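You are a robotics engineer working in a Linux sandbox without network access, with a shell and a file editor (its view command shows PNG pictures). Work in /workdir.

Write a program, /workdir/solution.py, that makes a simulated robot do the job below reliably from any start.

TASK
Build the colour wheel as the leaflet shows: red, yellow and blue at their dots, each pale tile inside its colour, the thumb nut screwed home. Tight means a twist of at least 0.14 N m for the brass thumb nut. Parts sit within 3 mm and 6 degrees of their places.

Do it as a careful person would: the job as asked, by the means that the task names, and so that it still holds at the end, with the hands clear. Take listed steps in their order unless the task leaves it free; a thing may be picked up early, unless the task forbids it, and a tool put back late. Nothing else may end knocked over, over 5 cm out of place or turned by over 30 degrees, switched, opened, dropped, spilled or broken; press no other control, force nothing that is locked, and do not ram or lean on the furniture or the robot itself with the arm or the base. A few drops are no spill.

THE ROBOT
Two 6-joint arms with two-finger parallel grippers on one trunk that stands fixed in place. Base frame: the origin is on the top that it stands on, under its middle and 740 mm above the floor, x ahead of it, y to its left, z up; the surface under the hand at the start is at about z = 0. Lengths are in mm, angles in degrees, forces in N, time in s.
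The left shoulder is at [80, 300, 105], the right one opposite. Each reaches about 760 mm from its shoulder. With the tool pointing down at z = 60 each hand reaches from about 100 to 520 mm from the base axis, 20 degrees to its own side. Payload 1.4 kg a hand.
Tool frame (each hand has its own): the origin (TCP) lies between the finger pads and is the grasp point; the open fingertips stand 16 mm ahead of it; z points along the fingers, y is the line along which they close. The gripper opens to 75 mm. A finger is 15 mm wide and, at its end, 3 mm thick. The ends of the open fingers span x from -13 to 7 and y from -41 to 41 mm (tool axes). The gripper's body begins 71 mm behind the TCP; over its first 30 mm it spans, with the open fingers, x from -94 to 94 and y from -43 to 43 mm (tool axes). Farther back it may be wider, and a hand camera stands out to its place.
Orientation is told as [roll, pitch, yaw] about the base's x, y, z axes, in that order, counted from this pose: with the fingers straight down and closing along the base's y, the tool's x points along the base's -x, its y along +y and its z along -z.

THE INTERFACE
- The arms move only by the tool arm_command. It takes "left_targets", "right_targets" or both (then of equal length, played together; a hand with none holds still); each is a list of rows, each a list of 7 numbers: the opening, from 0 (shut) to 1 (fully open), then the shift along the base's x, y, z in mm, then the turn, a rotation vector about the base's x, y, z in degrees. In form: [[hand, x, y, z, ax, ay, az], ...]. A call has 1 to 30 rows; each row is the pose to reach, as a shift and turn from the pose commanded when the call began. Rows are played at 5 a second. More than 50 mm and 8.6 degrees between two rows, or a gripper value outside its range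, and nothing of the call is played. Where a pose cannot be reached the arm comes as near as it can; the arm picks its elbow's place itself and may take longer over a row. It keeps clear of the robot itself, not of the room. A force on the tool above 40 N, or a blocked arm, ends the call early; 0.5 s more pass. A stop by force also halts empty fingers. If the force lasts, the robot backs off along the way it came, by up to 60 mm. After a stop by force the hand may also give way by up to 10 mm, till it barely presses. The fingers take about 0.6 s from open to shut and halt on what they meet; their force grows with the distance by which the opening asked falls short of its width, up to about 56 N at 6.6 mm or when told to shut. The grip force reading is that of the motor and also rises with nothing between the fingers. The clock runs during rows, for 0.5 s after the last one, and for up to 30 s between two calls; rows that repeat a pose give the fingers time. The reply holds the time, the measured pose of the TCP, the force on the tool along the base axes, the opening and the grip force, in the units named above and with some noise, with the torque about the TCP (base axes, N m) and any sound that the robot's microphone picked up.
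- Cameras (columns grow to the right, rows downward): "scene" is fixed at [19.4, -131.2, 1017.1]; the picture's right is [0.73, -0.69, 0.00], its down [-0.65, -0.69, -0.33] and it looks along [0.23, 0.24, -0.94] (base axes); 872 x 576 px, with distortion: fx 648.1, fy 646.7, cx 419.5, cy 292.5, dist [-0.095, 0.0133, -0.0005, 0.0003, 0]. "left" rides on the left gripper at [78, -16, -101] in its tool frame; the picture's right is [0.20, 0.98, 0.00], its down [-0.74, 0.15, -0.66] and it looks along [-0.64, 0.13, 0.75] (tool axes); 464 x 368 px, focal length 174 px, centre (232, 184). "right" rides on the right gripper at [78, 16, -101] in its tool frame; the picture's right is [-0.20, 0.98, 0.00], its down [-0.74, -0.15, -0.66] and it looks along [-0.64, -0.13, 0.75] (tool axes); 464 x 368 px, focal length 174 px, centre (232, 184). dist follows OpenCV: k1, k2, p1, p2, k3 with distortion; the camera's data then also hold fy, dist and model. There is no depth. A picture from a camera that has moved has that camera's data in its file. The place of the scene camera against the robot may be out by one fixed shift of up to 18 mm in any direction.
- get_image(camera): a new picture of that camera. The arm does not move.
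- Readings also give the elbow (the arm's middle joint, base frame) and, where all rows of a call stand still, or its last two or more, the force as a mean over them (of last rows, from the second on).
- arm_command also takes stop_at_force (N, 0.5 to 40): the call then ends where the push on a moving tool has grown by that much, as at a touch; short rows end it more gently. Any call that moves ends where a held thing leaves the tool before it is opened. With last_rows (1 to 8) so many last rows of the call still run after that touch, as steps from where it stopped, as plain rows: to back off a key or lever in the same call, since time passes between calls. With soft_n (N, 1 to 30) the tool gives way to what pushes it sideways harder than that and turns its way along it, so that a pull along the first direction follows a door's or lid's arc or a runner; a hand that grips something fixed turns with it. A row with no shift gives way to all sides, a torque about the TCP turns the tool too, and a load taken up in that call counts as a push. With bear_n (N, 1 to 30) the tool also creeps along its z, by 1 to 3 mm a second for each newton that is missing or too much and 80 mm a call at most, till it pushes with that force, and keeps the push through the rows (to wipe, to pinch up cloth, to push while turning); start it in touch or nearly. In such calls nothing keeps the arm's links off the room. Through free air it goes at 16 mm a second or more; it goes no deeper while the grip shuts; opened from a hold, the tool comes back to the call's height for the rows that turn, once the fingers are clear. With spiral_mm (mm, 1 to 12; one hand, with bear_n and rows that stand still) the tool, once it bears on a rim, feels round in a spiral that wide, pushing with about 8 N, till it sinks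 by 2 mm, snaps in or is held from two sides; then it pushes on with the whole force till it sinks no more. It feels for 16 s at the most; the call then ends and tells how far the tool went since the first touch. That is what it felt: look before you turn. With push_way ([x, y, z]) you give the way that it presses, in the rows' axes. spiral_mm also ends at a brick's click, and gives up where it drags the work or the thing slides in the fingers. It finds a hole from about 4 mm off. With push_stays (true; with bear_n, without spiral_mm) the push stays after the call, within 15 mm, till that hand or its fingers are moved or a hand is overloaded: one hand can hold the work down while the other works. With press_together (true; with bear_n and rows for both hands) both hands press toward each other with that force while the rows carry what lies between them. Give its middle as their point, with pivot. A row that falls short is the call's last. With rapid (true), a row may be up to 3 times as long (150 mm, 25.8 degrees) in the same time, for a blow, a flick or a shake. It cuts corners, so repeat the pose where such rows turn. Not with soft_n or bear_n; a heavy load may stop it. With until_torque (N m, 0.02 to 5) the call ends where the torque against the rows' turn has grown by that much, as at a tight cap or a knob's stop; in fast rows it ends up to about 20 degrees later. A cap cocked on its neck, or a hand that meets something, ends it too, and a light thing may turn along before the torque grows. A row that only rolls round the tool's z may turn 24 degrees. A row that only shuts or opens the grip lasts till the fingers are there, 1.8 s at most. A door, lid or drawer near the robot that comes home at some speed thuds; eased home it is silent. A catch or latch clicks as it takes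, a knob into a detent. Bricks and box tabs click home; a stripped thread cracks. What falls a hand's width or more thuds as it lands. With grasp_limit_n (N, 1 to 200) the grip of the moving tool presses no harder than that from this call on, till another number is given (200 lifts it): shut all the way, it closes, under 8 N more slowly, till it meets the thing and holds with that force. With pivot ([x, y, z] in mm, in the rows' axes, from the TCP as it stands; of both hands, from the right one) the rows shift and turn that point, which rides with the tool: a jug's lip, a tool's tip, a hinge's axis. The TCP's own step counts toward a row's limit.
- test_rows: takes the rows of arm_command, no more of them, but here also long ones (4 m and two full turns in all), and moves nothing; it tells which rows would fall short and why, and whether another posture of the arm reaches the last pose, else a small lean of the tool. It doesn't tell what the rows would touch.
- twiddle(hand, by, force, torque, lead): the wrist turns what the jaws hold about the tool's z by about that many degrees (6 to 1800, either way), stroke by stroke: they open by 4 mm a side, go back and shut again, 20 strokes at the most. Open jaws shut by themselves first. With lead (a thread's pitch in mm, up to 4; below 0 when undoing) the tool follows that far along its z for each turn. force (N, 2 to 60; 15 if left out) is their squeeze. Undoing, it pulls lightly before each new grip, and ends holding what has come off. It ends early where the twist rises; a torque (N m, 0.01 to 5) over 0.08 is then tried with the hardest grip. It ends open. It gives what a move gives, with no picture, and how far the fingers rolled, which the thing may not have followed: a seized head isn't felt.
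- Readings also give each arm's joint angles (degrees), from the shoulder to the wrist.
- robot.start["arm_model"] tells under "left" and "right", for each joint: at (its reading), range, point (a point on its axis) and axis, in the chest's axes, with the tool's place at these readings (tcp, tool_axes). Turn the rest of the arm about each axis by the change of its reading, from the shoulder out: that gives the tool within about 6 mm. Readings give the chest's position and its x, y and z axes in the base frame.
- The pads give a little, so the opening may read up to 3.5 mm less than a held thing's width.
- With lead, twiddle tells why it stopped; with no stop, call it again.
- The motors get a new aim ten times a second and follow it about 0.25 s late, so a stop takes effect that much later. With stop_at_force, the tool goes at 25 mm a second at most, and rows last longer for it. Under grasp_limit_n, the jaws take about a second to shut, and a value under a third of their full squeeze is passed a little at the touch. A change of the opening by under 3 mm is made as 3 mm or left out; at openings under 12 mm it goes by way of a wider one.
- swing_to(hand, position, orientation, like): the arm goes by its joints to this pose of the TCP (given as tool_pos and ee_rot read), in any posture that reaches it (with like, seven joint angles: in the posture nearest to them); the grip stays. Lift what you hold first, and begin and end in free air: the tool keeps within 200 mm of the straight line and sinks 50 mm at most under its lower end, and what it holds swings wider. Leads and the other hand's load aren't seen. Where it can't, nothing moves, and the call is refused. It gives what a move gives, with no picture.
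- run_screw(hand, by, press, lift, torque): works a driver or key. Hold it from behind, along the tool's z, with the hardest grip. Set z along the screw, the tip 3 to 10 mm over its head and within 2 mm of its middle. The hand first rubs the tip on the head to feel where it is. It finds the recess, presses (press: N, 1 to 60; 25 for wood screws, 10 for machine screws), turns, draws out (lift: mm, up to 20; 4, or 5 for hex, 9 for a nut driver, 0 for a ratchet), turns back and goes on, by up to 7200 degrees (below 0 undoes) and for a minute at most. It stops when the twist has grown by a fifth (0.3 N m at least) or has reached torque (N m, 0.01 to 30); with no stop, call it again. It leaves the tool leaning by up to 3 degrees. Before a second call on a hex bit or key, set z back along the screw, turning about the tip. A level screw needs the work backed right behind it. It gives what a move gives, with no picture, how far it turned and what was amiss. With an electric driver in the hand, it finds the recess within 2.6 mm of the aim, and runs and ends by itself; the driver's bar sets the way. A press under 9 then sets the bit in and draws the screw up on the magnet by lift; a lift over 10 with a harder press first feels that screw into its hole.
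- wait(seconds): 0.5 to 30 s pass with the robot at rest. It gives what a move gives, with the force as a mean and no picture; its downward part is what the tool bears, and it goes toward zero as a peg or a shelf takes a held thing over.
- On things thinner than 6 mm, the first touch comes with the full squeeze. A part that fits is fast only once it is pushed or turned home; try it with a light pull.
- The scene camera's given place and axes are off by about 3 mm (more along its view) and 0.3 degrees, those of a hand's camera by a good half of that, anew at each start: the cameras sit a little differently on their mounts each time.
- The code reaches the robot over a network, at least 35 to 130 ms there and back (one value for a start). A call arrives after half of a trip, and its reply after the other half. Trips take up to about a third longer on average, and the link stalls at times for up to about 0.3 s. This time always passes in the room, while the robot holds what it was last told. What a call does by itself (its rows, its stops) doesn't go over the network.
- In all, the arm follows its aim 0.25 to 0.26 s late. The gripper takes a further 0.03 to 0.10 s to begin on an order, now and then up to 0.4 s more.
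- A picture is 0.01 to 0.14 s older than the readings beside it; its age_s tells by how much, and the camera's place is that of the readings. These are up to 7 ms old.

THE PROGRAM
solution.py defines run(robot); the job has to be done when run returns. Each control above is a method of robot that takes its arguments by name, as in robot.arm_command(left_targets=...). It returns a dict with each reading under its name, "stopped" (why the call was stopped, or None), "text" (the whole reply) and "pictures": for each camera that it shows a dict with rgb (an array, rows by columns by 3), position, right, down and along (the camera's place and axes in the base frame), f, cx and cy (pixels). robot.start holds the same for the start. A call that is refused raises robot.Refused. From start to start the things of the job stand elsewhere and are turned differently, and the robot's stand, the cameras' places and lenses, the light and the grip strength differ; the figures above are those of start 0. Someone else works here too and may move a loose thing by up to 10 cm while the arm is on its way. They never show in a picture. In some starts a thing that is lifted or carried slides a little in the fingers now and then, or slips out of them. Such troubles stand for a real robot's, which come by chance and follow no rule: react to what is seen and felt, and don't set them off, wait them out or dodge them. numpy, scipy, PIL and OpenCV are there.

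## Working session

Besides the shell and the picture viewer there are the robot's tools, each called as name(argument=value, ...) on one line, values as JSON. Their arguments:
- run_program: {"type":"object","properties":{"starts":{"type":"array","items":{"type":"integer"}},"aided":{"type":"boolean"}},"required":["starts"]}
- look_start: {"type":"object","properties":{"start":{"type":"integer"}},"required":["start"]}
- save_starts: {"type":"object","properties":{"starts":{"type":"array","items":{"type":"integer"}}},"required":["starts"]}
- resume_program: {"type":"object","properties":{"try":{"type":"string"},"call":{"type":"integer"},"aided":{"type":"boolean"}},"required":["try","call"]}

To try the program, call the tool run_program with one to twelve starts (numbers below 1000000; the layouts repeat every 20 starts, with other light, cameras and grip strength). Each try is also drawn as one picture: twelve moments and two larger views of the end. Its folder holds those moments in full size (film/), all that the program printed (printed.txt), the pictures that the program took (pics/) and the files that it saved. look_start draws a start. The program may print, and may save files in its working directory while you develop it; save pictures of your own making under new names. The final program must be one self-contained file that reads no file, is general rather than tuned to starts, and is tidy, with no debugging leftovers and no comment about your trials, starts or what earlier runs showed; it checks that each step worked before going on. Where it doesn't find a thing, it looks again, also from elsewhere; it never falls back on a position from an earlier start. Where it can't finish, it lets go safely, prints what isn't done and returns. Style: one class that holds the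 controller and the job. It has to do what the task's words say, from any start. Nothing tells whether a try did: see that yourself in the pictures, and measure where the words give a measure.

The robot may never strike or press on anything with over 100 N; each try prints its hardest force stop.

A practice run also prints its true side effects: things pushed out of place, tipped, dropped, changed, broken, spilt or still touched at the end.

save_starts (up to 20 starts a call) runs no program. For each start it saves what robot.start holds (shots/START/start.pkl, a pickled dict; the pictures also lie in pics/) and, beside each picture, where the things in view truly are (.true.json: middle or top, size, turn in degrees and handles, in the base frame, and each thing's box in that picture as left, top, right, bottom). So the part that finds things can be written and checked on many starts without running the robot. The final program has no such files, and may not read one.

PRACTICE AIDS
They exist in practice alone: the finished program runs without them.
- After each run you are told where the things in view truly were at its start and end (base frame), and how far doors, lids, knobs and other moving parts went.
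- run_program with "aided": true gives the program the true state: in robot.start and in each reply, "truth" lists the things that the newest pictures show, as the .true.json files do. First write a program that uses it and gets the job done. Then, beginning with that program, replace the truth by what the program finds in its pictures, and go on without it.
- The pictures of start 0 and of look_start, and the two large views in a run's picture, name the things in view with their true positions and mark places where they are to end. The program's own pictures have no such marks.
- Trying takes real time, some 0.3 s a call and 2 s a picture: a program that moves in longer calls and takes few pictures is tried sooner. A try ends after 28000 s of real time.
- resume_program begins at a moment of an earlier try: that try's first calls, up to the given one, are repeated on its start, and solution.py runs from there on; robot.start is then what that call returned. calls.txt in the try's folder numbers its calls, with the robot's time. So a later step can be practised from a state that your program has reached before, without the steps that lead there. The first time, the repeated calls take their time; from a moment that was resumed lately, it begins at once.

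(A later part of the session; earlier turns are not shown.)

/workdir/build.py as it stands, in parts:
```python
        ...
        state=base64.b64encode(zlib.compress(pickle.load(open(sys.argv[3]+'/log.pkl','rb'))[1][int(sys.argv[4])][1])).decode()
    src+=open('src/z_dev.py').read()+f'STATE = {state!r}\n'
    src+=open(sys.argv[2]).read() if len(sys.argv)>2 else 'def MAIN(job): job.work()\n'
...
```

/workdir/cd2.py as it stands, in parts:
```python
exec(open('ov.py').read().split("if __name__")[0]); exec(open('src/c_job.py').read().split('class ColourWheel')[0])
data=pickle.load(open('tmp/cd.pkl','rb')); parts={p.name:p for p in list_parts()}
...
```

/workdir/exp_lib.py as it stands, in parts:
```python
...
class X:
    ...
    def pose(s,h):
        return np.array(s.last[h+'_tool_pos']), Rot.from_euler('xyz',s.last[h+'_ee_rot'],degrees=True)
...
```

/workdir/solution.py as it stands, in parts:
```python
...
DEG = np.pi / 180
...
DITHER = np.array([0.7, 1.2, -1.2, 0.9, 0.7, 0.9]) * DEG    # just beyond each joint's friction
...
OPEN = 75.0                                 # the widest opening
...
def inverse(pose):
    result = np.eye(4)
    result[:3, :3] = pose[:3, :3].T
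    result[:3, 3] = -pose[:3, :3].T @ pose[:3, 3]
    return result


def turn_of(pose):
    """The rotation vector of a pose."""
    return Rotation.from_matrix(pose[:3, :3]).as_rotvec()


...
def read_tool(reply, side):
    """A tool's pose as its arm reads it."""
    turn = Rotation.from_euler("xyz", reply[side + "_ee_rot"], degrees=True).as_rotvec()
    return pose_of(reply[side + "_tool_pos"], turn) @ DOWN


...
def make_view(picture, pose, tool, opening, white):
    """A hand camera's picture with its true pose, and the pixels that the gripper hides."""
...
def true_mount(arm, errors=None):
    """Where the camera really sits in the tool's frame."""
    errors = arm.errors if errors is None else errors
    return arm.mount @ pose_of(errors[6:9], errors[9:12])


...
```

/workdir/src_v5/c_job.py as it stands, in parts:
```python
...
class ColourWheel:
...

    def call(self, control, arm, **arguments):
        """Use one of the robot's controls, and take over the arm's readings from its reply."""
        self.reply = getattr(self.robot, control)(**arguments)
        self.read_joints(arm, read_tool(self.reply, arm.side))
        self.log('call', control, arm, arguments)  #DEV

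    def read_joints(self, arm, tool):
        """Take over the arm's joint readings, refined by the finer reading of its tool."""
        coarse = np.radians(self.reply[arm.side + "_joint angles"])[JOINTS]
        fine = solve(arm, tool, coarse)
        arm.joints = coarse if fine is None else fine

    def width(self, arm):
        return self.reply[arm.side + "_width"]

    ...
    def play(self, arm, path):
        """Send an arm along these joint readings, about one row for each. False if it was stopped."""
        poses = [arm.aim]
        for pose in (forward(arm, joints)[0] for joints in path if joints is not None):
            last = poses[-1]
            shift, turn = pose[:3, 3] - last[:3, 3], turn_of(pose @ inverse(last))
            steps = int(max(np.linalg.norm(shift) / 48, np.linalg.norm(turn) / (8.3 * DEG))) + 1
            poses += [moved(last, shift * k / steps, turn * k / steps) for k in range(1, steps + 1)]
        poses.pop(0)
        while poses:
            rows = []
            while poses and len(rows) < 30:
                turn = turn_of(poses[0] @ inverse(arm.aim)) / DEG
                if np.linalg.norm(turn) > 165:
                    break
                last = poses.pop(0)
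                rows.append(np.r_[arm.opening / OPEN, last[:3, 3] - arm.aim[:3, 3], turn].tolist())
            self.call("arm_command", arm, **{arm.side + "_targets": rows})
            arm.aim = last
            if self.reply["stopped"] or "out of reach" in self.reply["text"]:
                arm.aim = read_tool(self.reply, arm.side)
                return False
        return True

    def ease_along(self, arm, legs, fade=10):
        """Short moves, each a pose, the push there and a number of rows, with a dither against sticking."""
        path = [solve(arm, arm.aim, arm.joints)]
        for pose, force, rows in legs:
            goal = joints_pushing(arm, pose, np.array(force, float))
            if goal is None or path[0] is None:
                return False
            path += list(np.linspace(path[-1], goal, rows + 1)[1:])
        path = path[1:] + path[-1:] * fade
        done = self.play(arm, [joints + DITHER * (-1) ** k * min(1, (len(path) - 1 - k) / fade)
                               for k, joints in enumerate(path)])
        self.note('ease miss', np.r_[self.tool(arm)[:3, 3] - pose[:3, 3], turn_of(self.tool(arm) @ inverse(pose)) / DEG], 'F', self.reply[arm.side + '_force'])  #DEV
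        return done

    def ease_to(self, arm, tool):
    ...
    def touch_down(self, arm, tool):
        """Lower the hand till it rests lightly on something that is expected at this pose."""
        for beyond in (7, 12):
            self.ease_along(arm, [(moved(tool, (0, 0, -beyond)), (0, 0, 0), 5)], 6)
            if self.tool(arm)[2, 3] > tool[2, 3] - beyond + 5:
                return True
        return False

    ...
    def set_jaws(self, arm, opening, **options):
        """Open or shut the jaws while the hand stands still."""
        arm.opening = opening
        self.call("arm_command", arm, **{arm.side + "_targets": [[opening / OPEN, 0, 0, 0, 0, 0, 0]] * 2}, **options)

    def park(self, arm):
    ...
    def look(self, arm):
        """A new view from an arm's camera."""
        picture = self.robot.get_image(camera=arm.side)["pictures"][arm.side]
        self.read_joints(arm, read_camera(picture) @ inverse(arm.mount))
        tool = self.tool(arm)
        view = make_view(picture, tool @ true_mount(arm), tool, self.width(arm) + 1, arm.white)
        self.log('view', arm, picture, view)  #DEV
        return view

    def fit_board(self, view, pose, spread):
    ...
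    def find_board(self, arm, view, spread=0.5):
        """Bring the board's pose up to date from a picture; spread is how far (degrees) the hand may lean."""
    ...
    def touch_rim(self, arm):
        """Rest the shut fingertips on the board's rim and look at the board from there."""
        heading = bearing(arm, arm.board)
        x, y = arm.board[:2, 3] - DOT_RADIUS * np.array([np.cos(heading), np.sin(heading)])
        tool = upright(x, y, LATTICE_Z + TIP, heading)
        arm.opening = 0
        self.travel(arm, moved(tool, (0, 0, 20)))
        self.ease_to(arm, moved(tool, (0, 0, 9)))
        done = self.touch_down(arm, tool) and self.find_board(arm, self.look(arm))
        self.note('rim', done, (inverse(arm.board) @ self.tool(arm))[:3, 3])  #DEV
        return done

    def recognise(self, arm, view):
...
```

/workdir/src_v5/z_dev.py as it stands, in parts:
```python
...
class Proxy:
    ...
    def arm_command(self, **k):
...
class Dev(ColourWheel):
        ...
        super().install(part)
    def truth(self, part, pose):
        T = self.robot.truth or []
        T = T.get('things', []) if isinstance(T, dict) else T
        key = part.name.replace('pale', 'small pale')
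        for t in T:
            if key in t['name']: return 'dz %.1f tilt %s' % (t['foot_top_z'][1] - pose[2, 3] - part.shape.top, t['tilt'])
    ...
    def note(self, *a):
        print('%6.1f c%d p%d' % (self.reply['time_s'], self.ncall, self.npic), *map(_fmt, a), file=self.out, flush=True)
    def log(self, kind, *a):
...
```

```bash
cd /workdir && python3 - <<'E'
p='src/c_job.py'; s=open(p).read()
def rep(a,b):
    global s
    assert s.count(a)==1,(a,s.count(a)); s=s.replace(a,b)
rep('''    def call(self, control, arm, **arguments):
        """Use one of the robot's controls, and take over the arm's readings from its reply."""
        self.reply = getattr(self.robot, control)(**arguments)
        self.read_joints(arm, read_tool(self.reply, arm.side))
        self.log('call', control, arm, arguments)  #DEV
''','''    def command(self, arm, rows, aim, **options):
        """Play rows that end at this aim. False if the arm was stopped; its aim is then where it stands."""
        self.reply = self.robot.arm_command(**{arm.side + "_targets": rows}, **options)
        tool = read_tool(self.reply, arm.side)
        self.read_joints(arm, tool)
        self.log('call', 'arm_command', arm, {arm.side + '_targets': rows, **options})  #DEV
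        stopped = self.reply["stopped"] or "out of reach" in self.reply["text"]
        arm.aim = tool if stopped else aim
        return not stopped
''')
rep('''            self.call("arm_command", arm, **{arm.side + "_targets": rows})
            arm.aim = last
            if self.reply["stopped"] or "out of reach" in self.reply["text"]:
                arm.aim = read_tool(self.reply, arm.side)
                return False
''','''            if not self.command(arm, rows, last):
                return False
''')
rep('''        self.call("arm_command", arm, **{arm.side + "_targets": [[opening / OPEN, 0, 0, 0, 0, 0, 0]] * 2}, **options)
''','''        self.command(arm, [[opening / OPEN, 0, 0, 0, 0, 0, 0]] * 2, arm.aim, **options)
''')
i=s.index("        done = self.play(arm, [joints + DITHER"); j=s.index("        return done\n",i)+len("        return done\n")
s=s[:i]+'''        return self.play(arm, [joints + DITHER * (-1) ** k * min(1, (len(path) - 1 - k) / fade)
                               for k, joints in enumerate(path)])
'''+s[j:]
rep('''        view = make_view(picture, tool @ true_mount(arm), tool, self.width(arm) + 1, arm.white)
        self.log('view', arm, picture, view)  #DEV
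        return view
''','''        self.log('view', arm, picture, SimpleNamespace(pose=tool @ true_mount(arm)))  #DEV
        return make_view(picture, tool @ true_mount(arm), tool, self.width(arm) + 1, arm.white)
''')
rep('''        done = self.touch_down(arm, tool) and self.find_board(arm, self.look(arm))
        self.note('rim', done, (inverse(arm.board) @ self.tool(arm))[:3, 3])  #DEV
        return done
''','''        return self.touch_down(arm, tool) and self.find_board(arm, self.look(arm))
''')
open(p,'w').write(s)
p='src/z_dev.py'; s=open(p).read()
rep('''    def truth(self, part, pose):''','''    def ease_along(self, arm, legs, fade=10):
        done = super().ease_along(arm, legs, fade); pose = legs[-1][0]
        self.note('ease miss', np.r_[self.tool(arm)[:3, 3] - pose[:3, 3], turn_of(self.tool(arm) @ inverse(pose)) / DEG], 'F', self.reply[arm.side + '_force'])
        return done
    def truth(self, part, pose):''')
open(p,'w').write(s)
E
python3 build.py final && diff tmp/final_018.py solution.py; awk 'length>120' solution.py; python3 tmp/unused.py | grep -v nodoc; python3 -c "import solution"; cp solution.py tmp/final_026.py
```

```text
1346 lines
668,671c668,675
<     def call(self, control, arm, **arguments):
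<         """Use one of the robot's controls, and take over the arm's readings from its reply."""
<         self.reply = getattr(self.robot, control)(**arguments)
<         self.read_joints(arm, read_tool(self.reply, arm.side))
---
>     def command(self, arm, rows, aim, **options):
>         """Play rows that end at this aim. False if the arm was stopped; its aim is then where it stands."""
>         self.reply = self.robot.arm_command(**{arm.side + "_targets": rows}, **options)
>         tool = read_tool(self.reply, arm.side)
>         self.read_joints(arm, tool)
>         stopped = self.reply["stopped"] or "out of reach" in self.reply["text"]
>         arm.aim = tool if stopped else aim
>         return not stopped
702,705c706
<             self.call("arm_command", arm, **{arm.side + "_targets": rows})
<             arm.aim = last
<             if self.reply["stopped"] or "out of reach" in self.reply["text"]:
<                 arm.aim = read_tool(self.reply, arm.side)
---
>             if not self.command(arm, rows, last):
718c719
<         done = self.play(arm, [joints + DITHER * (-1) ** k * min(1, (len(path) - 1 - k) / fade)
---
>         return self.play(arm, [joints + DITHER * (-1) ** k * min(1, (len(path) - 1 - k) / fade)
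720d720
<         return done
781c781
<         self.call("arm_command", arm, **{arm.side + "_targets": [[opening / OPEN, 0, 0, 0, 0, 0, 0]] * 2}, **options)
---
>         self.command(arm, [[opening / OPEN, 0, 0, 0, 0, 0, 0]] * 2, arm.aim, **options)
796,797c796
<         view = make_view(picture, tool @ true_mount(arm), tool, self.width(arm) + 1, arm.white)
<         return view
---
>         return make_view(picture, tool @ true_mount(arm), tool, self.width(arm) + 1, arm.white)
901,902c900
<         done = self.touch_down(arm, tool) and self.find_board(arm, self.look(arm))
<         return done
---
>         return self.touch_down(arm, tool) and self.find_board(arm, self.look(arm))
unused def __init__
unused arg tool self
unused arg vertical self
unused arg viewpoint self
unused arg fit_errors self
unused arg refit self
```

run_program(starts=[20010,21011,22012,23013,24014,25016,26018,27019,28000,29004,30001,31007])

```text
start 20010: the program ran to its end; ended at 1164 s after 537 calls; force stops 0; side effects: none; picture: runs/026_start20010/film.png
truly, at the start (base frame, mm): colour wheel board middle [313.0, 4.0, 34.0], turned -86.0 degrees; large red tile middle [352.0, -242.0, 18.0], turned -87.0 degrees; large orange tile middle [454.0, 331.0, 18.0], turned -102.0 degrees; large yellow tile middle [273.0, 331.0, 18.0], turned 80.0 degrees; large green tile middle [254.0, -233.0, 18.0], turned -101.0 degrees; large blue tile middle [360.0, 327.0, 18.0], turned -76.0 degrees; large purple tile middle [452.0, -252.0, 18.0], turned 91.0 degrees; small pale red tile middle [266.0, 211.0, 18.0], turned -60.0 degrees; small pale orange tile middle [315.0, -334.0, 18.0], turned 0.0 degrees; small pale yellow tile middle [384.0, -338.0, 18.0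], turned -175.0 degrees; small pale green tile middle [399.0, 214.0, 18.0], turned -110.0 degrees; small pale blue tile middle [245.0, -328.0, 18.0], turned -25.0 degrees; small pale purple tile middle [334.0, 210.0, 18.0], turned 70.0 degrees; wooden spacer middle [468.0, 210.0, 16.0], turned -90.0 degrees; black pointer middle [295.0, -390.0, 11.0], turned -95.0 degrees; brass thumb nut middle [443.0, -382.0, 11.0], turned 85.0 degrees
truly, at the end (base frame, mm): colour wheel board middle [312.0, 4.0, 34.0], turned -87.0 degrees; large red tile middle [387.0, 8.0, 25.0], turned -86.0 degrees; large orange tile middle [353.0, -58.0, 25.0], turned -146.0 degrees; large yellow tile middle [279.0, -63.0, 25.0], turned 154.0 degrees; large green tile middle [238.0, 0.0, 25.0], turned 93.0 degrees; large blue tile middle [271.0, 66.0, 25.0], turned 33.0 degrees; large purple tile middle [346.0, 71.0, 25.0], turned -27.0 degrees; small pale red tile middle [349.0, 7.0, 25.0], turned -87.0 degrees; small pale orange tile middle [333.0, -27.0, 25.0], turned -146.0 degrees; small pale yellow tile middle [296.0, -28.0, 25.0], turned 153.0 degrees; small pale green tile middle [276.0, 2.0, 25.0], turned 93.0 degrees; small pale blue tile middle [292.0, 35.0, 25.0], turned 32.0 degrees; small pale purple tile middle [329.0, 37.0, 25.0], turned -26.0 degrees; wooden spacer middle [312.0, 5.0, 31.0], turned -147.0 degrees; black pointer middle [312.0, 5.0, 50.0], turned 33.0 degrees; brass thumb nut middle [312.0, 4.0, 65.0], turned -32.0 degrees
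The pale orange tile needs another try.
The pale orange tile needs another try.
The colour wheel is built and its nut is tight.

start 21011: the program ran to its end; ended at 1072 s after 473 calls; force stops 0; side effects: none; picture: runs/026_start21011/film.png
truly, at the start (base frame, mm): colour wheel board middle [351.0, -52.0, 34.0], turned -85.0 degrees; large red tile middle [347.0, -283.0, 18.0], turned -81.0 degrees; large orange tile middle [440.0, 274.0, 18.0], turned -101.0 degrees; large yellow tile middle [260.0, 270.0, 18.0], turned 81.0 degrees; large green tile middle [249.0, -283.0, 18.0], turned -95.0 degrees; large blue tile middle [346.0, 268.0, 18.0], turned -75.0 degrees; large purple tile middle [448.0, -282.0, 18.0], turned 97.0 degrees; small pale red tile middle [255.0, 150.0, 18.0], turned -59.0 degrees; small pale orange tile middle [319.0, -378.0, 18.0], turned 6.0 degrees; small pale yellow tile middle [389.0, -375.0, 18.0], turned -169.0 degrees; small pale green tile middle [388.0, 156.0, 18.0], turned -109.0 degrees; small pale blue tile middle [249.0, -379.0, 18.0], turned -19.0 degrees; small pale purple tile middle [323.0, 150.0, 18.0], turned 71.0 degrees; wooden spacer middle [457.0, 154.0, 16.0], turned -89.0 degrees; black pointer middle [305.0, -435.0, 11.0], turned -89.0 degrees; brass thumb nut middle [452.0, -413.0, 11.0], turned 91.0 degrees
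truly, at the end (base frame, mm): colour wheel board middle [351.0, -52.0, 34.0], turned -86.0 degrees; large red tile middle [425.0, -47.0, 25.0], turned -86.0 degrees; large orange tile middle [393.0, -114.0, 25.0], turned -146.0 degrees; large yellow tile middle [319.0, -118.0, 25.0], turned 154.0 degrees; large green tile middle [277.0, -58.0, 25.0], turned 94.0 degrees; large blue tile middle [309.0, 10.0, 25.0], turned 34.0 degrees; large purple tile middle [384.0, 15.0, 25.0], turned -25.0 degrees; small pale red tile middle [388.0, -50.0, 25.0], turned -86.0 degrees; small pale orange tile middle [372.0, -83.0, 25.0], turned -146.0 degrees; small pale yellow tile middle [335.0, -85.0, 25.0], turned 154.0 degrees; small pale green tile middle [314.0, -54.0, 25.0], turned 95.0 degrees; small pale blue tile middle [330.0, -21.0, 25.0], turned 34.0 degrees; small pale purple tile middle [367.0, -18.0, 25.0], turned -26.0 degrees; wooden spacer middle [351.0, -51.0, 31.0], turned 35.0 degrees; black pointer middle [351.0, -52.0, 50.0], turned -146.0 degrees; brass thumb nut middle [351.0, -52.0, 65.0], turned 155.0 degrees
The pale purple tile needs another try.
The colour wheel is built and its nut is tight.

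start 22012: the program ran to its end; ended at 1299 s after 591 calls; force stops 0; side effects: none; picture: runs/026_start22012/film.png
truly, at the start (base frame, mm): colour wheel board middle [362.0, 59.0, 34.0], turned -84.0 degrees; large red tile middle [375.0, -194.0, 18.0], turned -5.0 degrees; large orange tile middle [447.0, 378.0, 18.0], turned -102.0 degrees; large yellow tile middle [267.0, 379.0, 18.0], turned 80.0 degrees; large green tile middle [265.0, -160.0, 18.0], turned -96.0 degrees; large blue tile middle [357.0, 387.0, 18.0], turned -118.0 degrees; large purple tile middle [464.0, -163.0, 18.0], turned 96.0 degrees; small pale red tile middle [260.0, 259.0, 18.0], turned -60.0 degrees; small pale orange tile middle [333.0, -256.0, 18.0], turned 5.0 degrees; small pale yellow tile middle [403.0, -254.0, 18.0], turned -170.0 degrees; small pale green tile middle [393.0, 262.0, 18.0], turned -110.0 degrees; small pale blue tile middle [263.0, -255.0, 18.0], turned -20.0 degrees; small pale purple tile middle [328.0, 257.0, 18.0], turned 70.0 degrees; wooden spacer middle [462.0, 257.0, 16.0], turned -90.0 degrees; black pointer middle [318.0, -313.0, 11.0], turned -90.0 degrees; brass thumb nut middle [465.0, -293.0, 11.0], turned 90.0 degrees
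truly, at the end (base frame, mm): colour wheel board middle [362.0, 60.0, 34.0], turned -84.0 degrees; large red tile middle [437.0, 68.0, 25.0], turned -84.0 degrees; large orange tile middle [406.0, 0.0, 25.0], turned -144.0 degrees; large yellow tile middle [333.0, -9.0, 25.0], turned 157.0 degrees; large green tile middle [288.0, 51.0, 25.0], turned 97.0 degrees; large blue tile middle [318.0, 120.0, 25.0], turned 36.0 degrees; large purple tile middle [392.0, 128.0, 25.0], turned -24.0 degrees; small pale red tile middle [399.0, 64.0, 25.0], turned -84.0 degrees; small pale orange tile middle [384.0, 29.0, 25.0], turned -144.0 degrees; small pale yellow tile middle [348.0, 25.0, 25.0], turned 156.0 degrees; small pale green tile middle [326.0, 56.0, 25.0], turned 96.0 degrees; small pale blue tile middle [341.0, 90.0, 25.0], turned 36.0 degrees; small pale purple tile middle [377.0, 93.0, 25.0], turned -24.0 degrees; wooden spacer middle [362.0, 60.0, 31.0], turned -114.0 degrees; black pointer middle [363.0, 59.0, 50.0], turned 36.0 degrees; brass thumb nut middle [362.0, 60.0, 65.0], turned -174.0 degrees
The large green tile needs another try.
The colour wheel is built and its nut is tight.

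start 23013: the program ran to its end; ended at 1031 s after 446 calls; force stops 0; side effects: none; picture: runs/026_start23013/film.png
truly, at the start (base frame, mm): colour wheel board middle [343.0, -2.0, 34.0], turned -92.0 degrees; large red tile middle [353.0, -244.0, 18.0], turned -83.0 degrees; large orange tile middle [435.0, 335.0, 18.0], turned -98.0 degrees; large yellow tile middle [255.0, 324.0, 18.0], turned 84.0 degrees; large green tile middle [255.0, -242.0, 18.0], turned -97.0 degrees; large blue tile middle [358.0, 327.0, 18.0], turned -76.0 degrees; large purple tile middle [454.0, -247.0, 18.0], turned 95.0 degrees; small pale red tile middle [256.0, 204.0, 18.0], turned -56.0 degrees; small pale orange tile middle [323.0, -338.0, 18.0], turned 4.0 degrees; small pale yellow tile middle [392.0, -337.0, 18.0], turned -171.0 degrees; small pale green tile middle [388.0, 216.0, 18.0], turned -106.0 degrees; small pale blue tile middle [252.0, -337.0, 18.0], turned -21.0 degrees; small pale purple tile middle [323.0, 207.0, 18.0], turned 74.0 degrees; wooden spacer middle [457.0, 216.0, 16.0], turned -86.0 degrees; black pointer middle [307.0, -395.0, 11.0], turned -91.0 degrees; brass thumb nut middle [454.0, -377.0, 11.0], turned 89.0 degrees
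truly, at the end (base frame, mm): colour wheel board middle [344.0, -2.0, 34.0], turned -92.0 degrees; large red tile middle [418.0, -5.0, 25.0], turned -92.0 degrees; large orange tile middle [378.0, -67.0, 25.0], turned -153.0 degrees; large yellow tile middle [304.0, -65.0, 25.0], turned 148.0 degrees; large green tile middle [269.0, 0.0, 25.0], turned 88.0 degrees; large blue tile middle [309.0, 64.0, 25.0], turned 28.0 degrees; large purple tile middle [384.0, 61.0, 25.0], turned -32.0 degrees; small pale red tile middle [381.0, -2.0, 25.0], turned -92.0 degrees; small pale orange tile middle [361.0, -34.0, 25.0], turned -153.0 degrees; small pale yellow tile middle [324.0, -33.0, 25.0], turned 148.0 degrees; small pale green tile middle [307.0, 0.0, 25.0], turned 88.0 degrees; small pale blue tile middle [327.0, 31.0, 25.0], turned 28.0 degrees; small pale purple tile middle [363.0, 30.0, 25.0], turned -33.0 degrees; wooden spacer middle [343.0, -2.0, 31.0], turned -148.0 degrees; black pointer middle [344.0, -2.0, 50.0], turned -152.0 degrees; brass thumb nut middle [344.0, -2.0, 65.0], turned -33.0 degrees
The colour wheel is built and its nut is tight.

start 24014: the program ran to its end; ended at 1700 s after 745 calls; force stops 0; side effects: none; picture: runs/026_start24014/film.png
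truly, at the start (base frame, mm): colour wheel board middle [294.0, -2.0, 34.0], turned -83.0 degrees; large red tile middle [297.0, -224.0, 18.0], turned -83.0 degrees; large orange tile middle [404.0, 331.0, 18.0], turned -102.0 degrees; large yellow tile middle [223.0, 331.0, 18.0], turned 80.0 degrees; large green tile middle [199.0, -222.0, 18.0], turned -97.0 degrees; large blue tile middle [310.0, 327.0, 18.0], turned -76.0 degrees; large purple tile middle [398.0, -227.0, 18.0], turned 95.0 degrees; small pale red tile middle [216.0, 211.0, 18.0], turned -60.0 degrees; small pale orange tile middle [266.0, -318.0, 18.0], turned 4.0 degrees; small pale yellow tile middle [336.0, -317.0, 18.0], turned -171.0 degrees; small pale green tile middle [349.0, 214.0, 18.0], turned -110.0 degrees; small pale blue tile middle [196.0, -317.0, 18.0], turned -21.0 degrees; small pale purple tile middle [284.0, 210.0, 18.0], turned 70.0 degrees; wooden spacer middle [418.0, 210.0, 16.0], turned -90.0 degrees; black pointer middle [250.0, -375.0, 11.0], turned -91.0 degrees; brass thumb nut middle [397.0, -357.0, 11.0], turned 89.0 degrees
truly, at the end (base frame, mm): colour wheel board middle [232.0, -143.0, 34.0], turned -36.0 degrees; large red tile middle [276.0, -83.0, 25.0], turned -36.0 degrees; large orange tile middle [342.0, -74.0, 12.0], turned -79.0 degrees; large yellow tile middle [263.0, -212.0, 25.0], turned -156.0 degrees; large green tile middle [188.0, -204.0, 25.0], turned 144.0 degrees; large blue tile middle [157.0, -136.0, 25.0], turned 85.0 degrees; large purple tile middle [201.0, -75.0, 25.0], turned 24.0 degrees; small pale red tile middle [254.0, -113.0, 25.0], turned -36.0 degrees; small pale orange tile middle [269.0, -148.0, 25.0], turned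 -97.0 degrees; small pale yellow tile middle [247.0, -178.0, 25.0], turned -156.0 degrees; small pale green tile middle [210.0, -174.0, 25.0], turned 144.0 degrees; small pale blue tile middle [194.0, -140.0, 25.0], turned 84.0 degrees; small pale purple tile middle [216.0, -110.0, 25.0], turned 24.0 degrees; wooden spacer middle [231.0, -143.0, 31.0], turned -128.0 degrees; black pointer middle [232.0, -143.0, 50.0], turned 23.0 degrees; brass thumb nut middle [232.0, -144.0, 64.0], turned 0.0 degrees
The large blue tile needs another try.
The thumb nut isn't in the fingers.
The thumb nut needs another try.
The thumb nut isn't in the fingers.
The thumb nut needs another try.
The thumb nut needs another try.
The thumb nut isn't in the fingers.
The thumb nut needs another try.
The thumb nut isn't in the fingers.
The thumb nut needs another try.
The thumb nut needs another try.
The thumb nut needs another try.
The thumb nut needs another try.
The thumb nut needs another try.
The thumb nut needs another try.
The thumb nut isn't in the fingers.
The thumb nut needs another try.
The thumb nut needs another try.
The thumb nut needs another try.
The thumb nut needs another try.
The thumb nut needs another try.
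The thumb nut needs another try.
The thumb nut needs another try.
The thumb nut needs another try.
The thumb nut needs another try.
The thumb nut needs another try.
The thumb nut needs another try.
The thumb nut needs another try.
The thumb nut needs another try.
Stopped: the thumb nut doesn't go into its place
Not done: the thumb nut isn't in its place; the thumb nut isn't tight

start 25016: the program ran to its end; ended at 1099 s after 519 calls; force stops 0; side effects: none; picture: runs/026_start25016/film.png
truly, at the start (base frame, mm): colour wheel board middle [298.0, 50.0, 34.0], turned -176.0 degrees; large red tile middle [353.0, -179.0, 18.0], turned -117.0 degrees; large orange tile middle [435.0, 385.0, 18.0], turned -104.0 degrees; large yellow tile middle [255.0, 390.0, 18.0], turned 78.0 degrees; large green tile middle [244.0, -173.0, 18.0], turned -98.0 degrees; large blue tile middle [341.0, 384.0, 18.0], turned -78.0 degrees; large purple tile middle [443.0, -182.0, 18.0], turned 94.0 degrees; small pale red tile middle [245.0, 271.0, 18.0], turned -62.0 degrees; small pale orange tile middle [309.0, -271.0, 18.0], turned 3.0 degrees; small pale yellow tile middle [379.0, -271.0, 18.0], turned -172.0 degrees; small pale green tile middle [378.0, 270.0, 18.0], turned -112.0 degrees; small pale blue tile middle [239.0, -269.0, 18.0], turned -22.0 degrees; small pale purple tile middle [313.0, 267.0, 18.0], turned 68.0 degrees; wooden spacer middle [447.0, 264.0, 16.0], turned -92.0 degrees; black pointer middle [292.0, -327.0, 11.0], turned -92.0 degrees; brass thumb nut middle [440.0, -312.0, 11.0], turned 88.0 degrees
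truly, at the end (base frame, mm): colour wheel board middle [299.0, 49.0, 34.0], turned -176.0 degrees; large red tile middle [304.0, -25.0, 25.0], turned -176.0 degrees; large orange tile middle [237.0, 8.0, 25.0], turned 124.0 degrees; large yellow tile middle [232.0, 82.0, 25.0], turned 63.0 degrees; large green tile middle [294.0, 123.0, 25.0], turned 4.0 degrees; large blue tile middle [361.0, 90.0, 25.0], turned -56.0 degrees; large purple tile middle [366.0, 16.0, 25.0], turned -116.0 degrees; small pale red tile middle [302.0, 12.0, 25.0], turned -176.0 degrees; small pale orange tile middle [269.0, 29.0, 25.0], turned 124.0 degrees; small pale yellow tile middle [266.0, 65.0, 25.0], turned 64.0 degrees; small pale green tile middle [297.0, 86.0, 25.0], turned 4.0 degrees; small pale blue tile middle [330.0, 70.0, 25.0], turned -56.0 degrees; small pale purple tile middle [333.0, 32.0, 25.0], turned -116.0 degrees; wooden spacer middle [299.0, 49.0, 31.0], turned -148.0 degrees; black pointer middle [299.0, 49.0, 50.0], turned -57.0 degrees; brass thumb nut middle [299.0, 49.0, 65.0], turned -28.0 degrees
The colour wheel is built and its nut is tight.

start 26018: the program ran to its end; ended at 1071 s after 478 calls; force stops 0; side effects: none; picture: runs/026_start26018/film.png
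truly, at the start (base frame, mm): colour wheel board middle [309.0, 3.0, 34.0], turned 87.0 degrees; large red tile middle [345.0, -245.0, 18.0], turned -76.0 degrees; large orange tile middle [426.0, 326.0, 18.0], turned -101.0 degrees; large yellow tile middle [246.0, 323.0, 18.0], turned 81.0 degrees; large green tile middle [247.0, -253.0, 18.0], turned -90.0 degrees; large blue tile middle [332.0, 321.0, 18.0], turned -75.0 degrees; large purple tile middle [445.0, -236.0, 18.0], turned 102.0 degrees; small pale red tile middle [241.0, 203.0, 18.0], turned -59.0 degrees; small pale orange tile middle [325.0, -342.0, 18.0], turned 11.0 degrees; small pale yellow tile middle [394.0, -333.0, 18.0], turned -164.0 degrees; small pale green tile middle [374.0, 209.0, 18.0], turned -109.0 degrees; small pale blue tile middle [255.0, -348.0, 18.0], turned -14.0 degrees; small pale purple tile middle [309.0, 203.0, 18.0], turned 71.0 degrees; wooden spacer middle [443.0, 206.0, 16.0], turned -89.0 degrees; black pointer middle [315.0, -400.0, 11.0], turned -84.0 degrees; brass thumb nut middle [460.0, -366.0, 11.0], turned 96.0 degrees
truly, at the end (base frame, mm): colour wheel board middle [310.0, 2.0, 34.0], turned 87.0 degrees; large red tile middle [235.0, 5.0, 25.0], turned 87.0 degrees; large orange tile middle [275.0, 68.0, 25.0], turned 27.0 degrees; large yellow tile middle [350.0, 65.0, 25.0], turned -32.0 degrees; large green tile middle [384.0, -2.0, 25.0], turned -93.0 degrees; large blue tile middle [344.0, -64.0, 25.0], turned -153.0 degrees; large purple tile middle [269.0, -61.0, 25.0], turned 147.0 degrees; small pale red tile middle [272.0, 3.0, 25.0], turned 88.0 degrees; small pale orange tile middle [293.0, 35.0, 25.0], turned 27.0 degrees; small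 pale yellow tile middle [329.0, 33.0, 25.0], turned -33.0 degrees; small pale green tile middle [346.0, 1.0, 25.0], turned -93.0 degrees; small pale blue tile middle [327.0, -31.0, 25.0], turned -153.0 degrees; small pale purple tile middle [290.0, -29.0, 25.0], turned 147.0 degrees; wooden spacer middle [310.0, 2.0, 31.0], turned 58.0 degrees; black pointer middle [309.0, 2.0, 50.0], turned 27.0 degrees; brass thumb nut middle [310.0, 2.0, 65.0], turned -29.0 degrees
The colour wheel is built and its nut is tight.

start 27019: the program ran to its end; ended at 1030 s after 442 calls; force stops 0; side effects: none; picture: runs/026_start27019/film.png
truly, at the start (base frame, mm): colour wheel board middle [305.0, 2.0, 34.0], turned -82.0 degrees; large red tile middle [365.0, -220.0, 18.0], turned -82.0 degrees; large orange tile middle [439.0, 328.0, 18.0], turned -103.0 degrees; large yellow tile middle [258.0, 332.0, 18.0], turned 79.0 degrees; large green tile middle [267.0, -220.0, 18.0], turned -96.0 degrees; large blue tile middle [345.0, 326.0, 18.0], turned -77.0 degrees; large purple tile middle [465.0, -222.0, 18.0], turned 96.0 degrees; small pale red tile middle [249.0, 212.0, 18.0], turned -61.0 degrees; small pale orange tile middle [335.0, -315.0, 18.0], turned 5.0 degrees; small pale yellow tile middle [405.0, -313.0, 18.0], turned -170.0 degrees; small pale green tile middle [382.0, 212.0, 18.0], turned -111.0 degrees; small pale blue tile middle [265.0, -315.0, 18.0], turned -20.0 degrees; small pale purple tile middle [316.0, 209.0, 18.0], turned 69.0 degrees; wooden spacer middle [450.0, 207.0, 16.0], turned -91.0 degrees; black pointer middle [320.0, -372.0, 11.0], turned -90.0 degrees; brass thumb nut middle [467.0, -352.0, 11.0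], turned 90.0 degrees
truly, at the end (base frame, mm): colour wheel board middle [306.0, 1.0, 34.0], turned -82.0 degrees; large red tile middle [379.0, 11.0, 25.0], turned -82.0 degrees; large orange tile middle [351.0, -57.0, 25.0], turned -142.0 degrees; large yellow tile middle [278.0, -68.0, 25.0], turned 158.0 degrees; large green tile middle [232.0, -10.0, 25.0], turned 98.0 degrees; large blue tile middle [260.0, 59.0, 25.0], turned 38.0 degrees; large purple tile middle [333.0, 69.0, 25.0], turned -22.0 degrees; small pale red tile middle [342.0, 7.0, 25.0], turned -82.0 degrees; small pale orange tile middle [329.0, -28.0, 25.0], turned -142.0 degrees; small pale yellow tile middle [292.0, -33.0, 25.0], turned 158.0 degrees; small pale green tile middle [269.0, -4.0, 25.0], turned 98.0 degrees; small pale blue tile middle [282.0, 29.0, 25.0], turned 38.0 degrees; small pale purple tile middle [319.0, 35.0, 25.0], turned -22.0 degrees; wooden spacer middle [305.0, 1.0, 31.0], turned -141.0 degrees; black pointer middle [306.0, 0.0, 50.0], turned -141.0 degrees; brass thumb nut middle [306.0, 1.0, 65.0], turned 128.0 degrees
The colour wheel is built and its nut is tight.

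start 28000: the program ran to its end; ended at 1359 s after 562 calls; force stops 0; side effects: none; picture: runs/026_start28000/film.png
truly, at the start (base frame, mm): colour wheel board middle [374.0, 117.0, 34.0], turned -89.0 degrees; large red tile middle [356.0, -140.0, 18.0], turned -86.0 degrees; large orange tile middle [454.0, 431.0, 18.0], turned -102.0 degrees; large yellow tile middle [273.0, 431.0, 18.0], turned 80.0 degrees; large blue tile middle [360.0, 427.0, 18.0], turned -76.0 degrees; large purple tile middle [456.0, -149.0, 18.0], turned 92.0 degrees; small pale red tile middle [266.0, 311.0, 18.0], turned -60.0 degrees; small pale orange tile middle [319.0, -233.0, 18.0], turned 1.0 degrees; small pale yellow tile middle [389.0, -236.0, 18.0], turned -174.0 degrees; small pale green tile middle [399.0, 314.0, 18.0], turned -110.0 degrees; small pale blue tile middle [249.0, -227.0, 18.0], turned -24.0 degrees; small pale purple tile middle [334.0, 310.0, 18.0], turned 70.0 degrees; wooden spacer middle [468.0, 310.0, 16.0], turned -90.0 degrees; black pointer middle [300.0, -288.0, 11.0], turned -94.0 degrees; brass thumb nut middle [448.0, -279.0, 11.0], turned 86.0 degrees; tile tray middle [365.0, 380.0, 7.0], turned -90.0 degrees
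truly, at the end (base frame, mm): colour wheel board middle [373.0, 117.0, 34.0], turned -89.0 degrees; large red tile middle [447.0, 118.0, 25.0], turned -89.0 degrees; large orange tile middle [411.0, 54.0, 25.0], turned -149.0 degrees; large yellow tile middle [337.0, 52.0, 25.0], turned 151.0 degrees; large green tile middle [299.0, 116.0, 25.0], turned 91.0 degrees; large blue tile middle [336.0, 181.0, 25.0], turned 31.0 degrees; large purple tile middle [410.0, 183.0, 25.0], turned -29.0 degrees; small pale red tile middle [410.0, 118.0, 25.0], turned -90.0 degrees; small pale orange tile middle [392.0, 85.0, 25.0], turned -150.0 degrees; small pale yellow tile middle [355.0, 84.0, 25.0], turned 151.0 degrees; small pale green tile middle [337.0, 116.0, 25.0], turned 91.0 degrees; small pale blue tile middle [354.0, 149.0, 25.0], turned 30.0 degrees; small pale purple tile middle [392.0, 150.0, 25.0], turned -29.0 degrees; wooden spacer middle [373.0, 117.0, 31.0], turned 31.0 degrees; black pointer middle [374.0, 117.0, 50.0], turned 31.0 degrees; brass thumb nut middle [373.0, 117.0, 65.0], turned 176.0 degrees
The large blue tile needs another try.
The colour wheel is built and its nut is tight.

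start 29004: the program ran to its end; ended at 1289 s after 561 calls; force stops 0; side effects: none; picture: runs/026_start29004/film.png
truly, at the start (base frame, mm): colour wheel board middle [349.0, 107.0, 34.0], turned -97.0 degrees; large red tile middle [350.0, -142.0, 18.0], turned -84.0 degrees; large orange tile middle [454.0, 431.0, 18.0], turned -102.0 degrees; large yellow tile middle [273.0, 431.0, 18.0], turned 80.0 degrees; large blue tile middle [360.0, 409.0, 18.0], turned 117.0 degrees; large purple tile middle [451.0, -147.0, 18.0], turned 94.0 degrees; small pale red tile middle [266.0, 311.0, 18.0], turned -60.0 degrees; small pale orange tile middle [317.0, -236.0, 18.0], turned 3.0 degrees; small pale yellow tile middle [387.0, -236.0, 18.0], turned -172.0 degrees; small pale green tile middle [399.0, 314.0, 18.0], turned -110.0 degrees; small pale blue tile middle [247.0, -233.0, 18.0], turned -22.0 degrees; small pale purple tile middle [334.0, 310.0, 18.0], turned 70.0 degrees; wooden spacer middle [468.0, 310.0, 16.0], turned -90.0 degrees; black pointer middle [300.0, -292.0, 11.0], turned -92.0 degrees; brass thumb nut middle [448.0, -277.0, 11.0], turned 88.0 degrees; tile tray middle [365.0, 380.0, 7.0], turned -90.0 degrees
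truly, at the end (base frame, mm): colour wheel board middle [348.0, 107.0, 34.0], turned -97.0 degrees; large red tile middle [421.0, 98.0, 25.0], turned -97.0 degrees; large orange tile middle [377.0, 39.0, 25.0], turned -157.0 degrees; large yellow tile middle [303.0, 47.0, 25.0], turned 143.0 degrees; large green tile middle [274.0, 115.0, 25.0], turned 83.0 degrees; large blue tile middle [318.0, 176.0, 25.0], turned 23.0 degrees; large purple tile middle [392.0, 167.0, 25.0], turned -37.0 degrees; small pale red tile middle [384.0, 103.0, 25.0], turned -97.0 degrees; small pale orange tile middle [362.0, 73.0, 25.0], turned -157.0 degrees; small pale yellow tile middle [325.0, 77.0, 25.0], turned 143.0 degrees; small pale green tile middle [311.0, 111.0, 25.0], turned 83.0 degrees; small pale blue tile middle [333.0, 141.0, 25.0], turned 23.0 degrees; small pale purple tile middle [370.0, 137.0, 25.0], turned -37.0 degrees; wooden spacer middle [347.0, 107.0, 31.0], turned -127.0 degrees; black pointer middle [347.0, 107.0, 50.0], turned -157.0 degrees; brass thumb nut middle [348.0, 107.0, 65.0], turned 171.0 degrees
The colour wheel is built and its nut is tight.

start 30001: the program ran to its end; ended at 1102 s after 513 calls; force stops 0; side effects: none; picture: runs/026_start30001/film.png
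truly, at the start (base frame, mm): colour wheel board middle [339.0, -5.0, 34.0], turned -91.0 degrees; large red tile middle [333.0, -225.0, 18.0], turned -77.0 degrees; large orange tile middle [442.0, 314.0, 18.0], turned -111.0 degrees; large yellow tile middle [264.0, 343.0, 18.0], turned 71.0 degrees; large green tile middle [235.0, -233.0, 18.0], turned -91.0 degrees; large blue tile middle [349.0, 325.0, 18.0], turned -85.0 degrees; large purple tile middle [433.0, -216.0, 18.0], turned 101.0 degrees; small pale red tile middle [238.0, 226.0, 18.0], turned -69.0 degrees; small pale orange tile middle [312.0, -321.0, 18.0], turned 10.0 degrees; small pale yellow tile middle [382.0, -313.0, 18.0], turned -165.0 degrees; small pale green tile middle [370.0, 208.0, 18.0], turned -119.0 degrees; small pale blue tile middle [242.0, -328.0, 18.0], turned -15.0 degrees; small pale purple tile middle [305.0, 214.0, 18.0], turned 61.0 degrees; wooden spacer middle [437.0, 192.0, 16.0], turned -99.0 degrees; black pointer middle [303.0, -380.0, 11.0], turned -85.0 degrees; brass thumb nut middle [447.0, -346.0, 11.0], turned 95.0 degrees
truly, at the end (base frame, mm): colour wheel board middle [340.0, -4.0, 34.0], turned -91.0 degrees; large red tile middle [414.0, -7.0, 25.0], turned -91.0 degrees; large orange tile middle [376.0, -69.0, 25.0], turned -152.0 degrees; large yellow tile middle [301.0, -68.0, 25.0], turned 148.0 degrees; large green tile middle [265.0, -3.0, 25.0], turned 89.0 degrees; large blue tile middle [304.0, 61.0, 25.0], turned 28.0 degrees; large purple tile middle [379.0, 59.0, 25.0], turned -32.0 degrees; small pale red tile middle [377.0, -4.0, 25.0], turned -91.0 degrees; small pale orange tile middle [357.0, -37.0, 25.0], turned -152.0 degrees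; small pale yellow tile middle [320.0, -36.0, 25.0], turned 148.0 degrees; small pale green tile middle [303.0, -2.0, 25.0], turned 89.0 degrees; small pale blue tile middle [322.0, 28.0, 25.0], turned 27.0 degrees; small pale purple tile middle [359.0, 27.0, 25.0], turned -32.0 degrees; wooden spacer middle [340.0, -4.0, 31.0], turned -104.0 degrees; black pointer middle [339.0, -4.0, 50.0], turned -152.0 degrees; brass thumb nut middle [340.0, -4.0, 65.0], turned -55.0 degrees
The colour wheel is built and its nut is tight.

start 31007: the program ran to its end; ended at 1232 s after 536 calls; force stops 0; side effects: none; picture: runs/026_start31007/film.png
truly, at the start (base frame, mm): colour wheel board middle [331.0, -102.0, 34.0], turned -97.0 degrees; large red tile middle [353.0, -332.0, 18.0], turned -84.0 degrees; large orange tile middle [446.0, 226.0, 18.0], turned -104.0 degrees; large yellow tile middle [266.0, 234.0, 18.0], turned 78.0 degrees; large green tile middle [255.0, -328.0, 18.0], turned -98.0 degrees; large blue tile middle [354.0, 214.0, 18.0], turned -129.0 degrees; large purple tile middle [454.0, -337.0, 18.0], turned 94.0 degrees; small pale red tile middle [254.0, 114.0, 18.0], turned -62.0 degrees; small pale orange tile middle [320.0, -426.0, 18.0], turned 3.0 degrees; small pale yellow tile middle [390.0, -426.0, 18.0], turned -172.0 degrees; small pale green tile middle [387.0, 112.0, 18.0], turned -112.0 degrees; small pale blue tile middle [250.0, -423.0, 18.0], turned -22.0 degrees; small pale purple tile middle [321.0, 110.0, 18.0], turned 68.0 degrees; wooden spacer middle [455.0, 105.0, 16.0], turned -92.0 degrees; black pointer middle [303.0, -482.0, 11.0], turned -92.0 degrees; brass thumb nut middle [450.0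, -467.0, 11.0], turned 88.0 degrees
truly, at the end (base frame, mm): colour wheel board middle [333.0, -101.0, 34.0], turned -98.0 degrees; large red tile middle [407.0, -111.0, 25.0], turned -98.0 degrees; large orange tile middle [361.0, -170.0, 25.0], turned -158.0 degrees; large yellow tile middle [287.0, -160.0, 25.0], turned 142.0 degrees; large green tile middle [260.0, -90.0, 25.0], turned 82.0 degrees; large blue tile middle [305.0, -31.0, 25.0], turned 22.0 degrees; large purple tile middle [379.0, -42.0, 25.0], turned -38.0 degrees; small pale red tile middle [370.0, -106.0, 25.0], turned -98.0 degrees; small pale orange tile middle [347.0, -136.0, 25.0], turned -158.0 degrees; small pale yellow tile middle [310.0, -130.0, 25.0], turned 142.0 degrees; small pale green tile middle [297.0, -95.0, 25.0], turned 83.0 degrees; small pale blue tile middle [319.0, -66.0, 25.0], turned 22.0 degrees; small pale purple tile middle [356.0, -72.0, 25.0], turned -38.0 degrees; wooden spacer middle [333.0, -101.0, 31.0], turned -8.0 degrees; black pointer middle [333.0, -101.0, 50.0], turned -158.0 degrees; brass thumb nut middle [333.0, -101.0, 65.0], turned 140.0 degrees
The colour wheel is built and its nut is tight.
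```

View /workdir/runs/026_start24014/film.png

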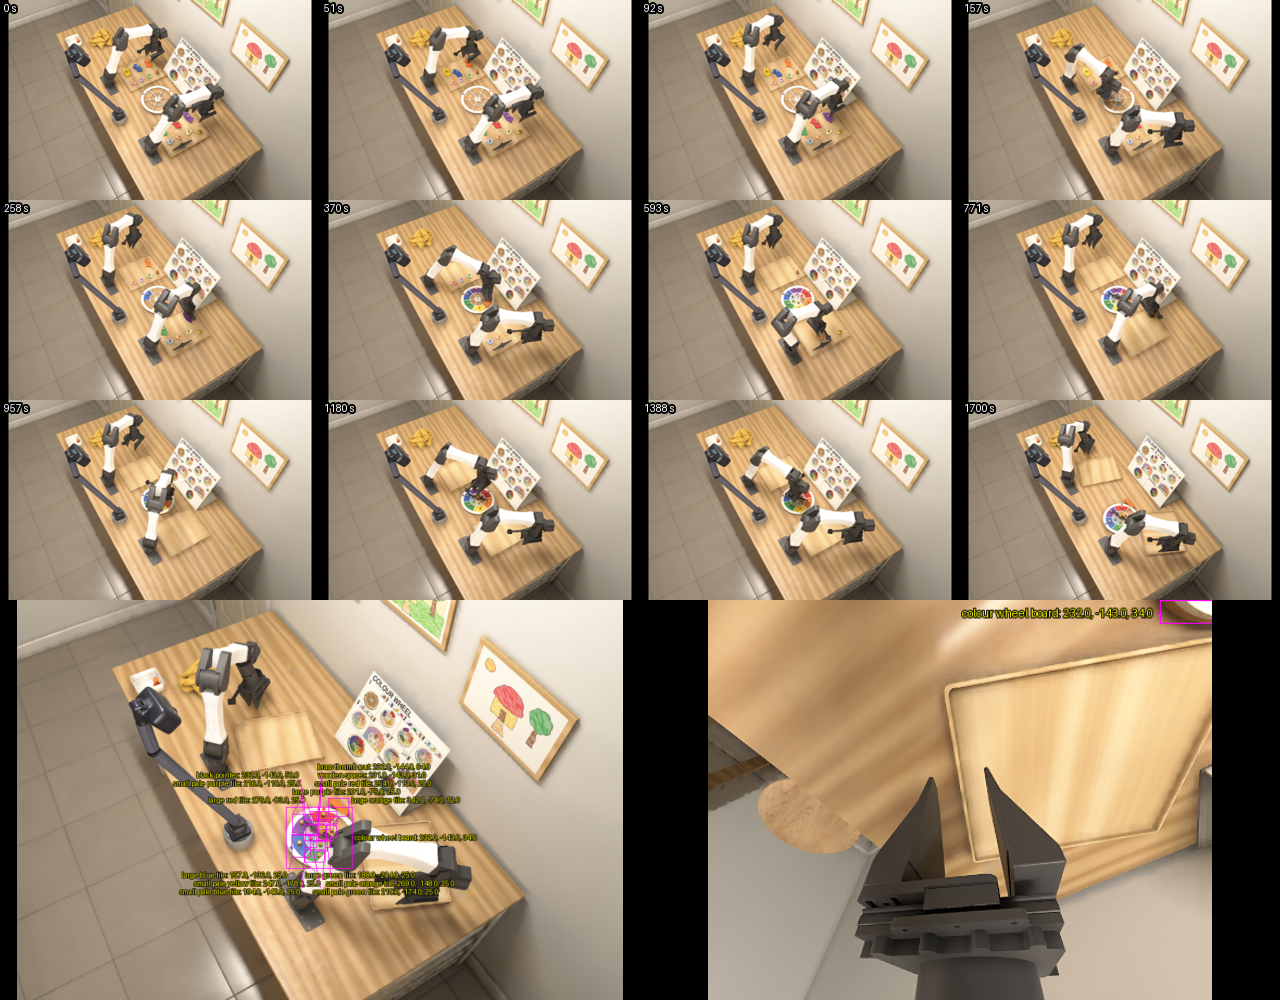

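```bash
cd /workdir; python3 - <<'E'
L=[l.split() for l in open('runs/026_start24014/calls.txt')]
prev=0;out=[]
for l in L:
    t=float(l[1]); 
    out.append(f"{l[0]}:{'I' if l[3]=='get_image' else 'A'}{t-prev:.1f}")
    prev=t
for i in range(322,min(len(out),560),14): print('%6s'%L[i][1],' '.join(out[i:i+14]))
E
ls runs/026_start24014/pics | grep png | tr '\n' ' ' | sed 's/.png//g' | cut -c1000-; ls runs/026_start24014/film
```

```text
 726.8 323:A1.4 324:I0.1 325:A4.8 326:I0.1 327:A3.5 328:I0.0 329:A2.8 330:A2.8 331:A1.2 332:A1.4 333:I0.1 334:A2.3 335:I0.1 336:A1.1
 748.7 337:A1.6 338:A4.3 339:I0.0 340:A6.0 341:I0.0 342:A3.8 343:I0.1 344:A3.0 345:A2.8 346:A1.2 347:A1.1 348:A1.4 349:A4.0 350:I0.1
 783.5 351:A7.0 352:I0.1 353:A3.8 354:I0.1 355:A2.8 356:A6.2 357:I0.1 358:A3.8 359:I0.1 360:A2.8 361:A2.8 362:A1.2 363:A1.2 364:A1.4
 813.1 365:A3.2 366:I0.0 367:A4.4 368:I0.0 369:A3.9 370:I0.0 371:A2.8 372:A2.8 373:A1.2 374:A1.4 375:I0.1 376:A4.7 377:A2.8 378:A1.6
 840.2 379:A1.4 380:A3.4 381:I0.1 382:A3.7 383:I0.0 384:A2.8 385:A2.8 386:A1.2 387:A1.4 388:I0.1 389:A5.2 390:A1.4 391:I0.1 392:A3.2
 865.7 393:I0.1 394:A2.8 395:I0.1 396:A2.8 397:I0.1 398:A6.7 399:A2.3 400:A1.2 401:A1.6 402:A5.1 403:A4.8 404:I0.1 405:A2.0 406:A3.4
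 898.8 407:I0.1 408:A2.5 409:A1.2 410:A4.8 411:A4.7 412:I0.1 413:A5.4 414:A4.8 415:I0.0 416:A3.4 417:A3.4 418:I0.1 419:A2.8 420:A2.8
 936.0 421:A1.2 422:A1.1 423:A1.4 424:A4.7 425:I0.1 426:A5.3 427:A4.9 428:I0.0 429:A3.6 430:I0.1 431:A3.2 432:I0.1 433:A2.8 434:A2.8
 969.3 435:A3.2 436:A1.5 437:A1.6 438:I0.1 439:A5.5 440:A2.8 441:A1.6 442:A1.4 443:A2.7 444:I0.1 445:A3.7 446:I0.0 447:A2.8 448:A2.8
 997.1 449:A1.2 450:A1.4 451:I0.1 452:A5.3 453:A1.3 454:I0.1 455:A3.2 456:I0.1 457:A6.6 458:A2.4 459:A1.2 460:A2.8 461:I0.1 462:A2.8
1024.6 463:I0.1 464:A6.7 465:A2.4 466:A1.2 467:A6.6 468:A4.0 469:A2.8 470:A1.2 471:A1.3 472:A3.2 473:I0.1 474:A3.6 475:I0.1 476:A2.8
1063.4 477:A2.8 478:A1.2 479:A1.4 480:I0.0 481:A5.3 482:I0.1 483:A3.0 484:I0.1 485:A2.8 486:I0.1 487:A6.6 488:A2.4 489:A1.2 490:A2.8
1090.5 491:I0.1 492:A6.6 493:A2.4 494:A1.2 495:A6.6 496:A2.2 497:A2.8 498:A1.6 499:A1.3 500:A5.6 501:A5.0 502:I0.1 503:A3.7 504:I0.1
1132.5 505:A2.8 506:A2.7 507:A1.2 508:A1.6 509:I0.1 510:A5.7 511:I0.0 512:A3.0 513:I0.1 514:A6.7 515:A2.4 516:A1.2 517:A2.8 518:I0.1
1162.9 519:A2.8 520:I0.1 521:A6.6 522:A2.4 523:A1.0 524:A1.6 525:A5.6 526:A1.6 527:I0.1 528:A2.0 529:A3.5 530:I0.2 531:A3.0 532:A1.4
1196.8 533:A4.8 534:A4.6 535:I0.1 536:A5.6 537:A4.9 538:I0.1 539:A3.1 540:A3.2 541:I0.1 542:A2.8 543:A5.7 544:A4.8 545:I0.1 546:A3.3
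1238.4 547:A3.2 548:I0.1 549:A2.8 550:A2.8 551:A3.0 552:A1.5 553:A1.6 554:I0.1 555:A6.7 556:A1.0 557:A2.8 558:A1.5 559:A1.6 560:A2.7
_left 342_left 348_left 351_right 353_right 359_right 361_right 363_right 365_right 371_right 374_right 376_right 381_right 383_right 387_right 389_right 391_right 399_right 401_right 403_right 406_right 408_right 416_right 418_right 420_right 425_right 431_right 433_right 438_right 442_right 444_right 446_right 448_right 455_left 458_left 464_right 467_left 470_left 477_left 480_right 483_right 485_right 491_right 497_right 499_right 504_right 507_right 510_right 515_right 517_right 527_right 529_right 535_right 537_right 539_right 541_right 546_right 558_left 560_left 565_left 567_left 569_left 574_left 576_left 584_left 587_left 592_right 595_left 598_left 602_right 605_right 612_right 619_right 621_right 626_right 629_right 631_right 633_right 638_right 650_left 652_left 657_left 659_left 661_left 666_left 668_left 676_left 679_left 684_right 686_right 689_right 691_right 693_right 697_left 699_left 707_left 709_left 711_left 713_left 715_left 717_left 719_left 721_left 723_left 725_left 728_right 732_left 734_left 736_left 739_left 741_left 743_left 745_left 748_right 751_left 754_right 756_right 758_right 762_left 765_left 767_left 769_left 774_right 776_right 778_right 780_right 783_right 785_right 787_right 789_right 792_right 794_right 796_right 798_right 800_right 802_right 804_right 806_right 
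00_0s.png
01_51s.png
02_92s.png
03_157s.png
04_258s.png
05_370s.png
06_593s.png
07_771s.png
08_957s.png
09_1180s.png
10_1388s.png
11_1700s.png
```

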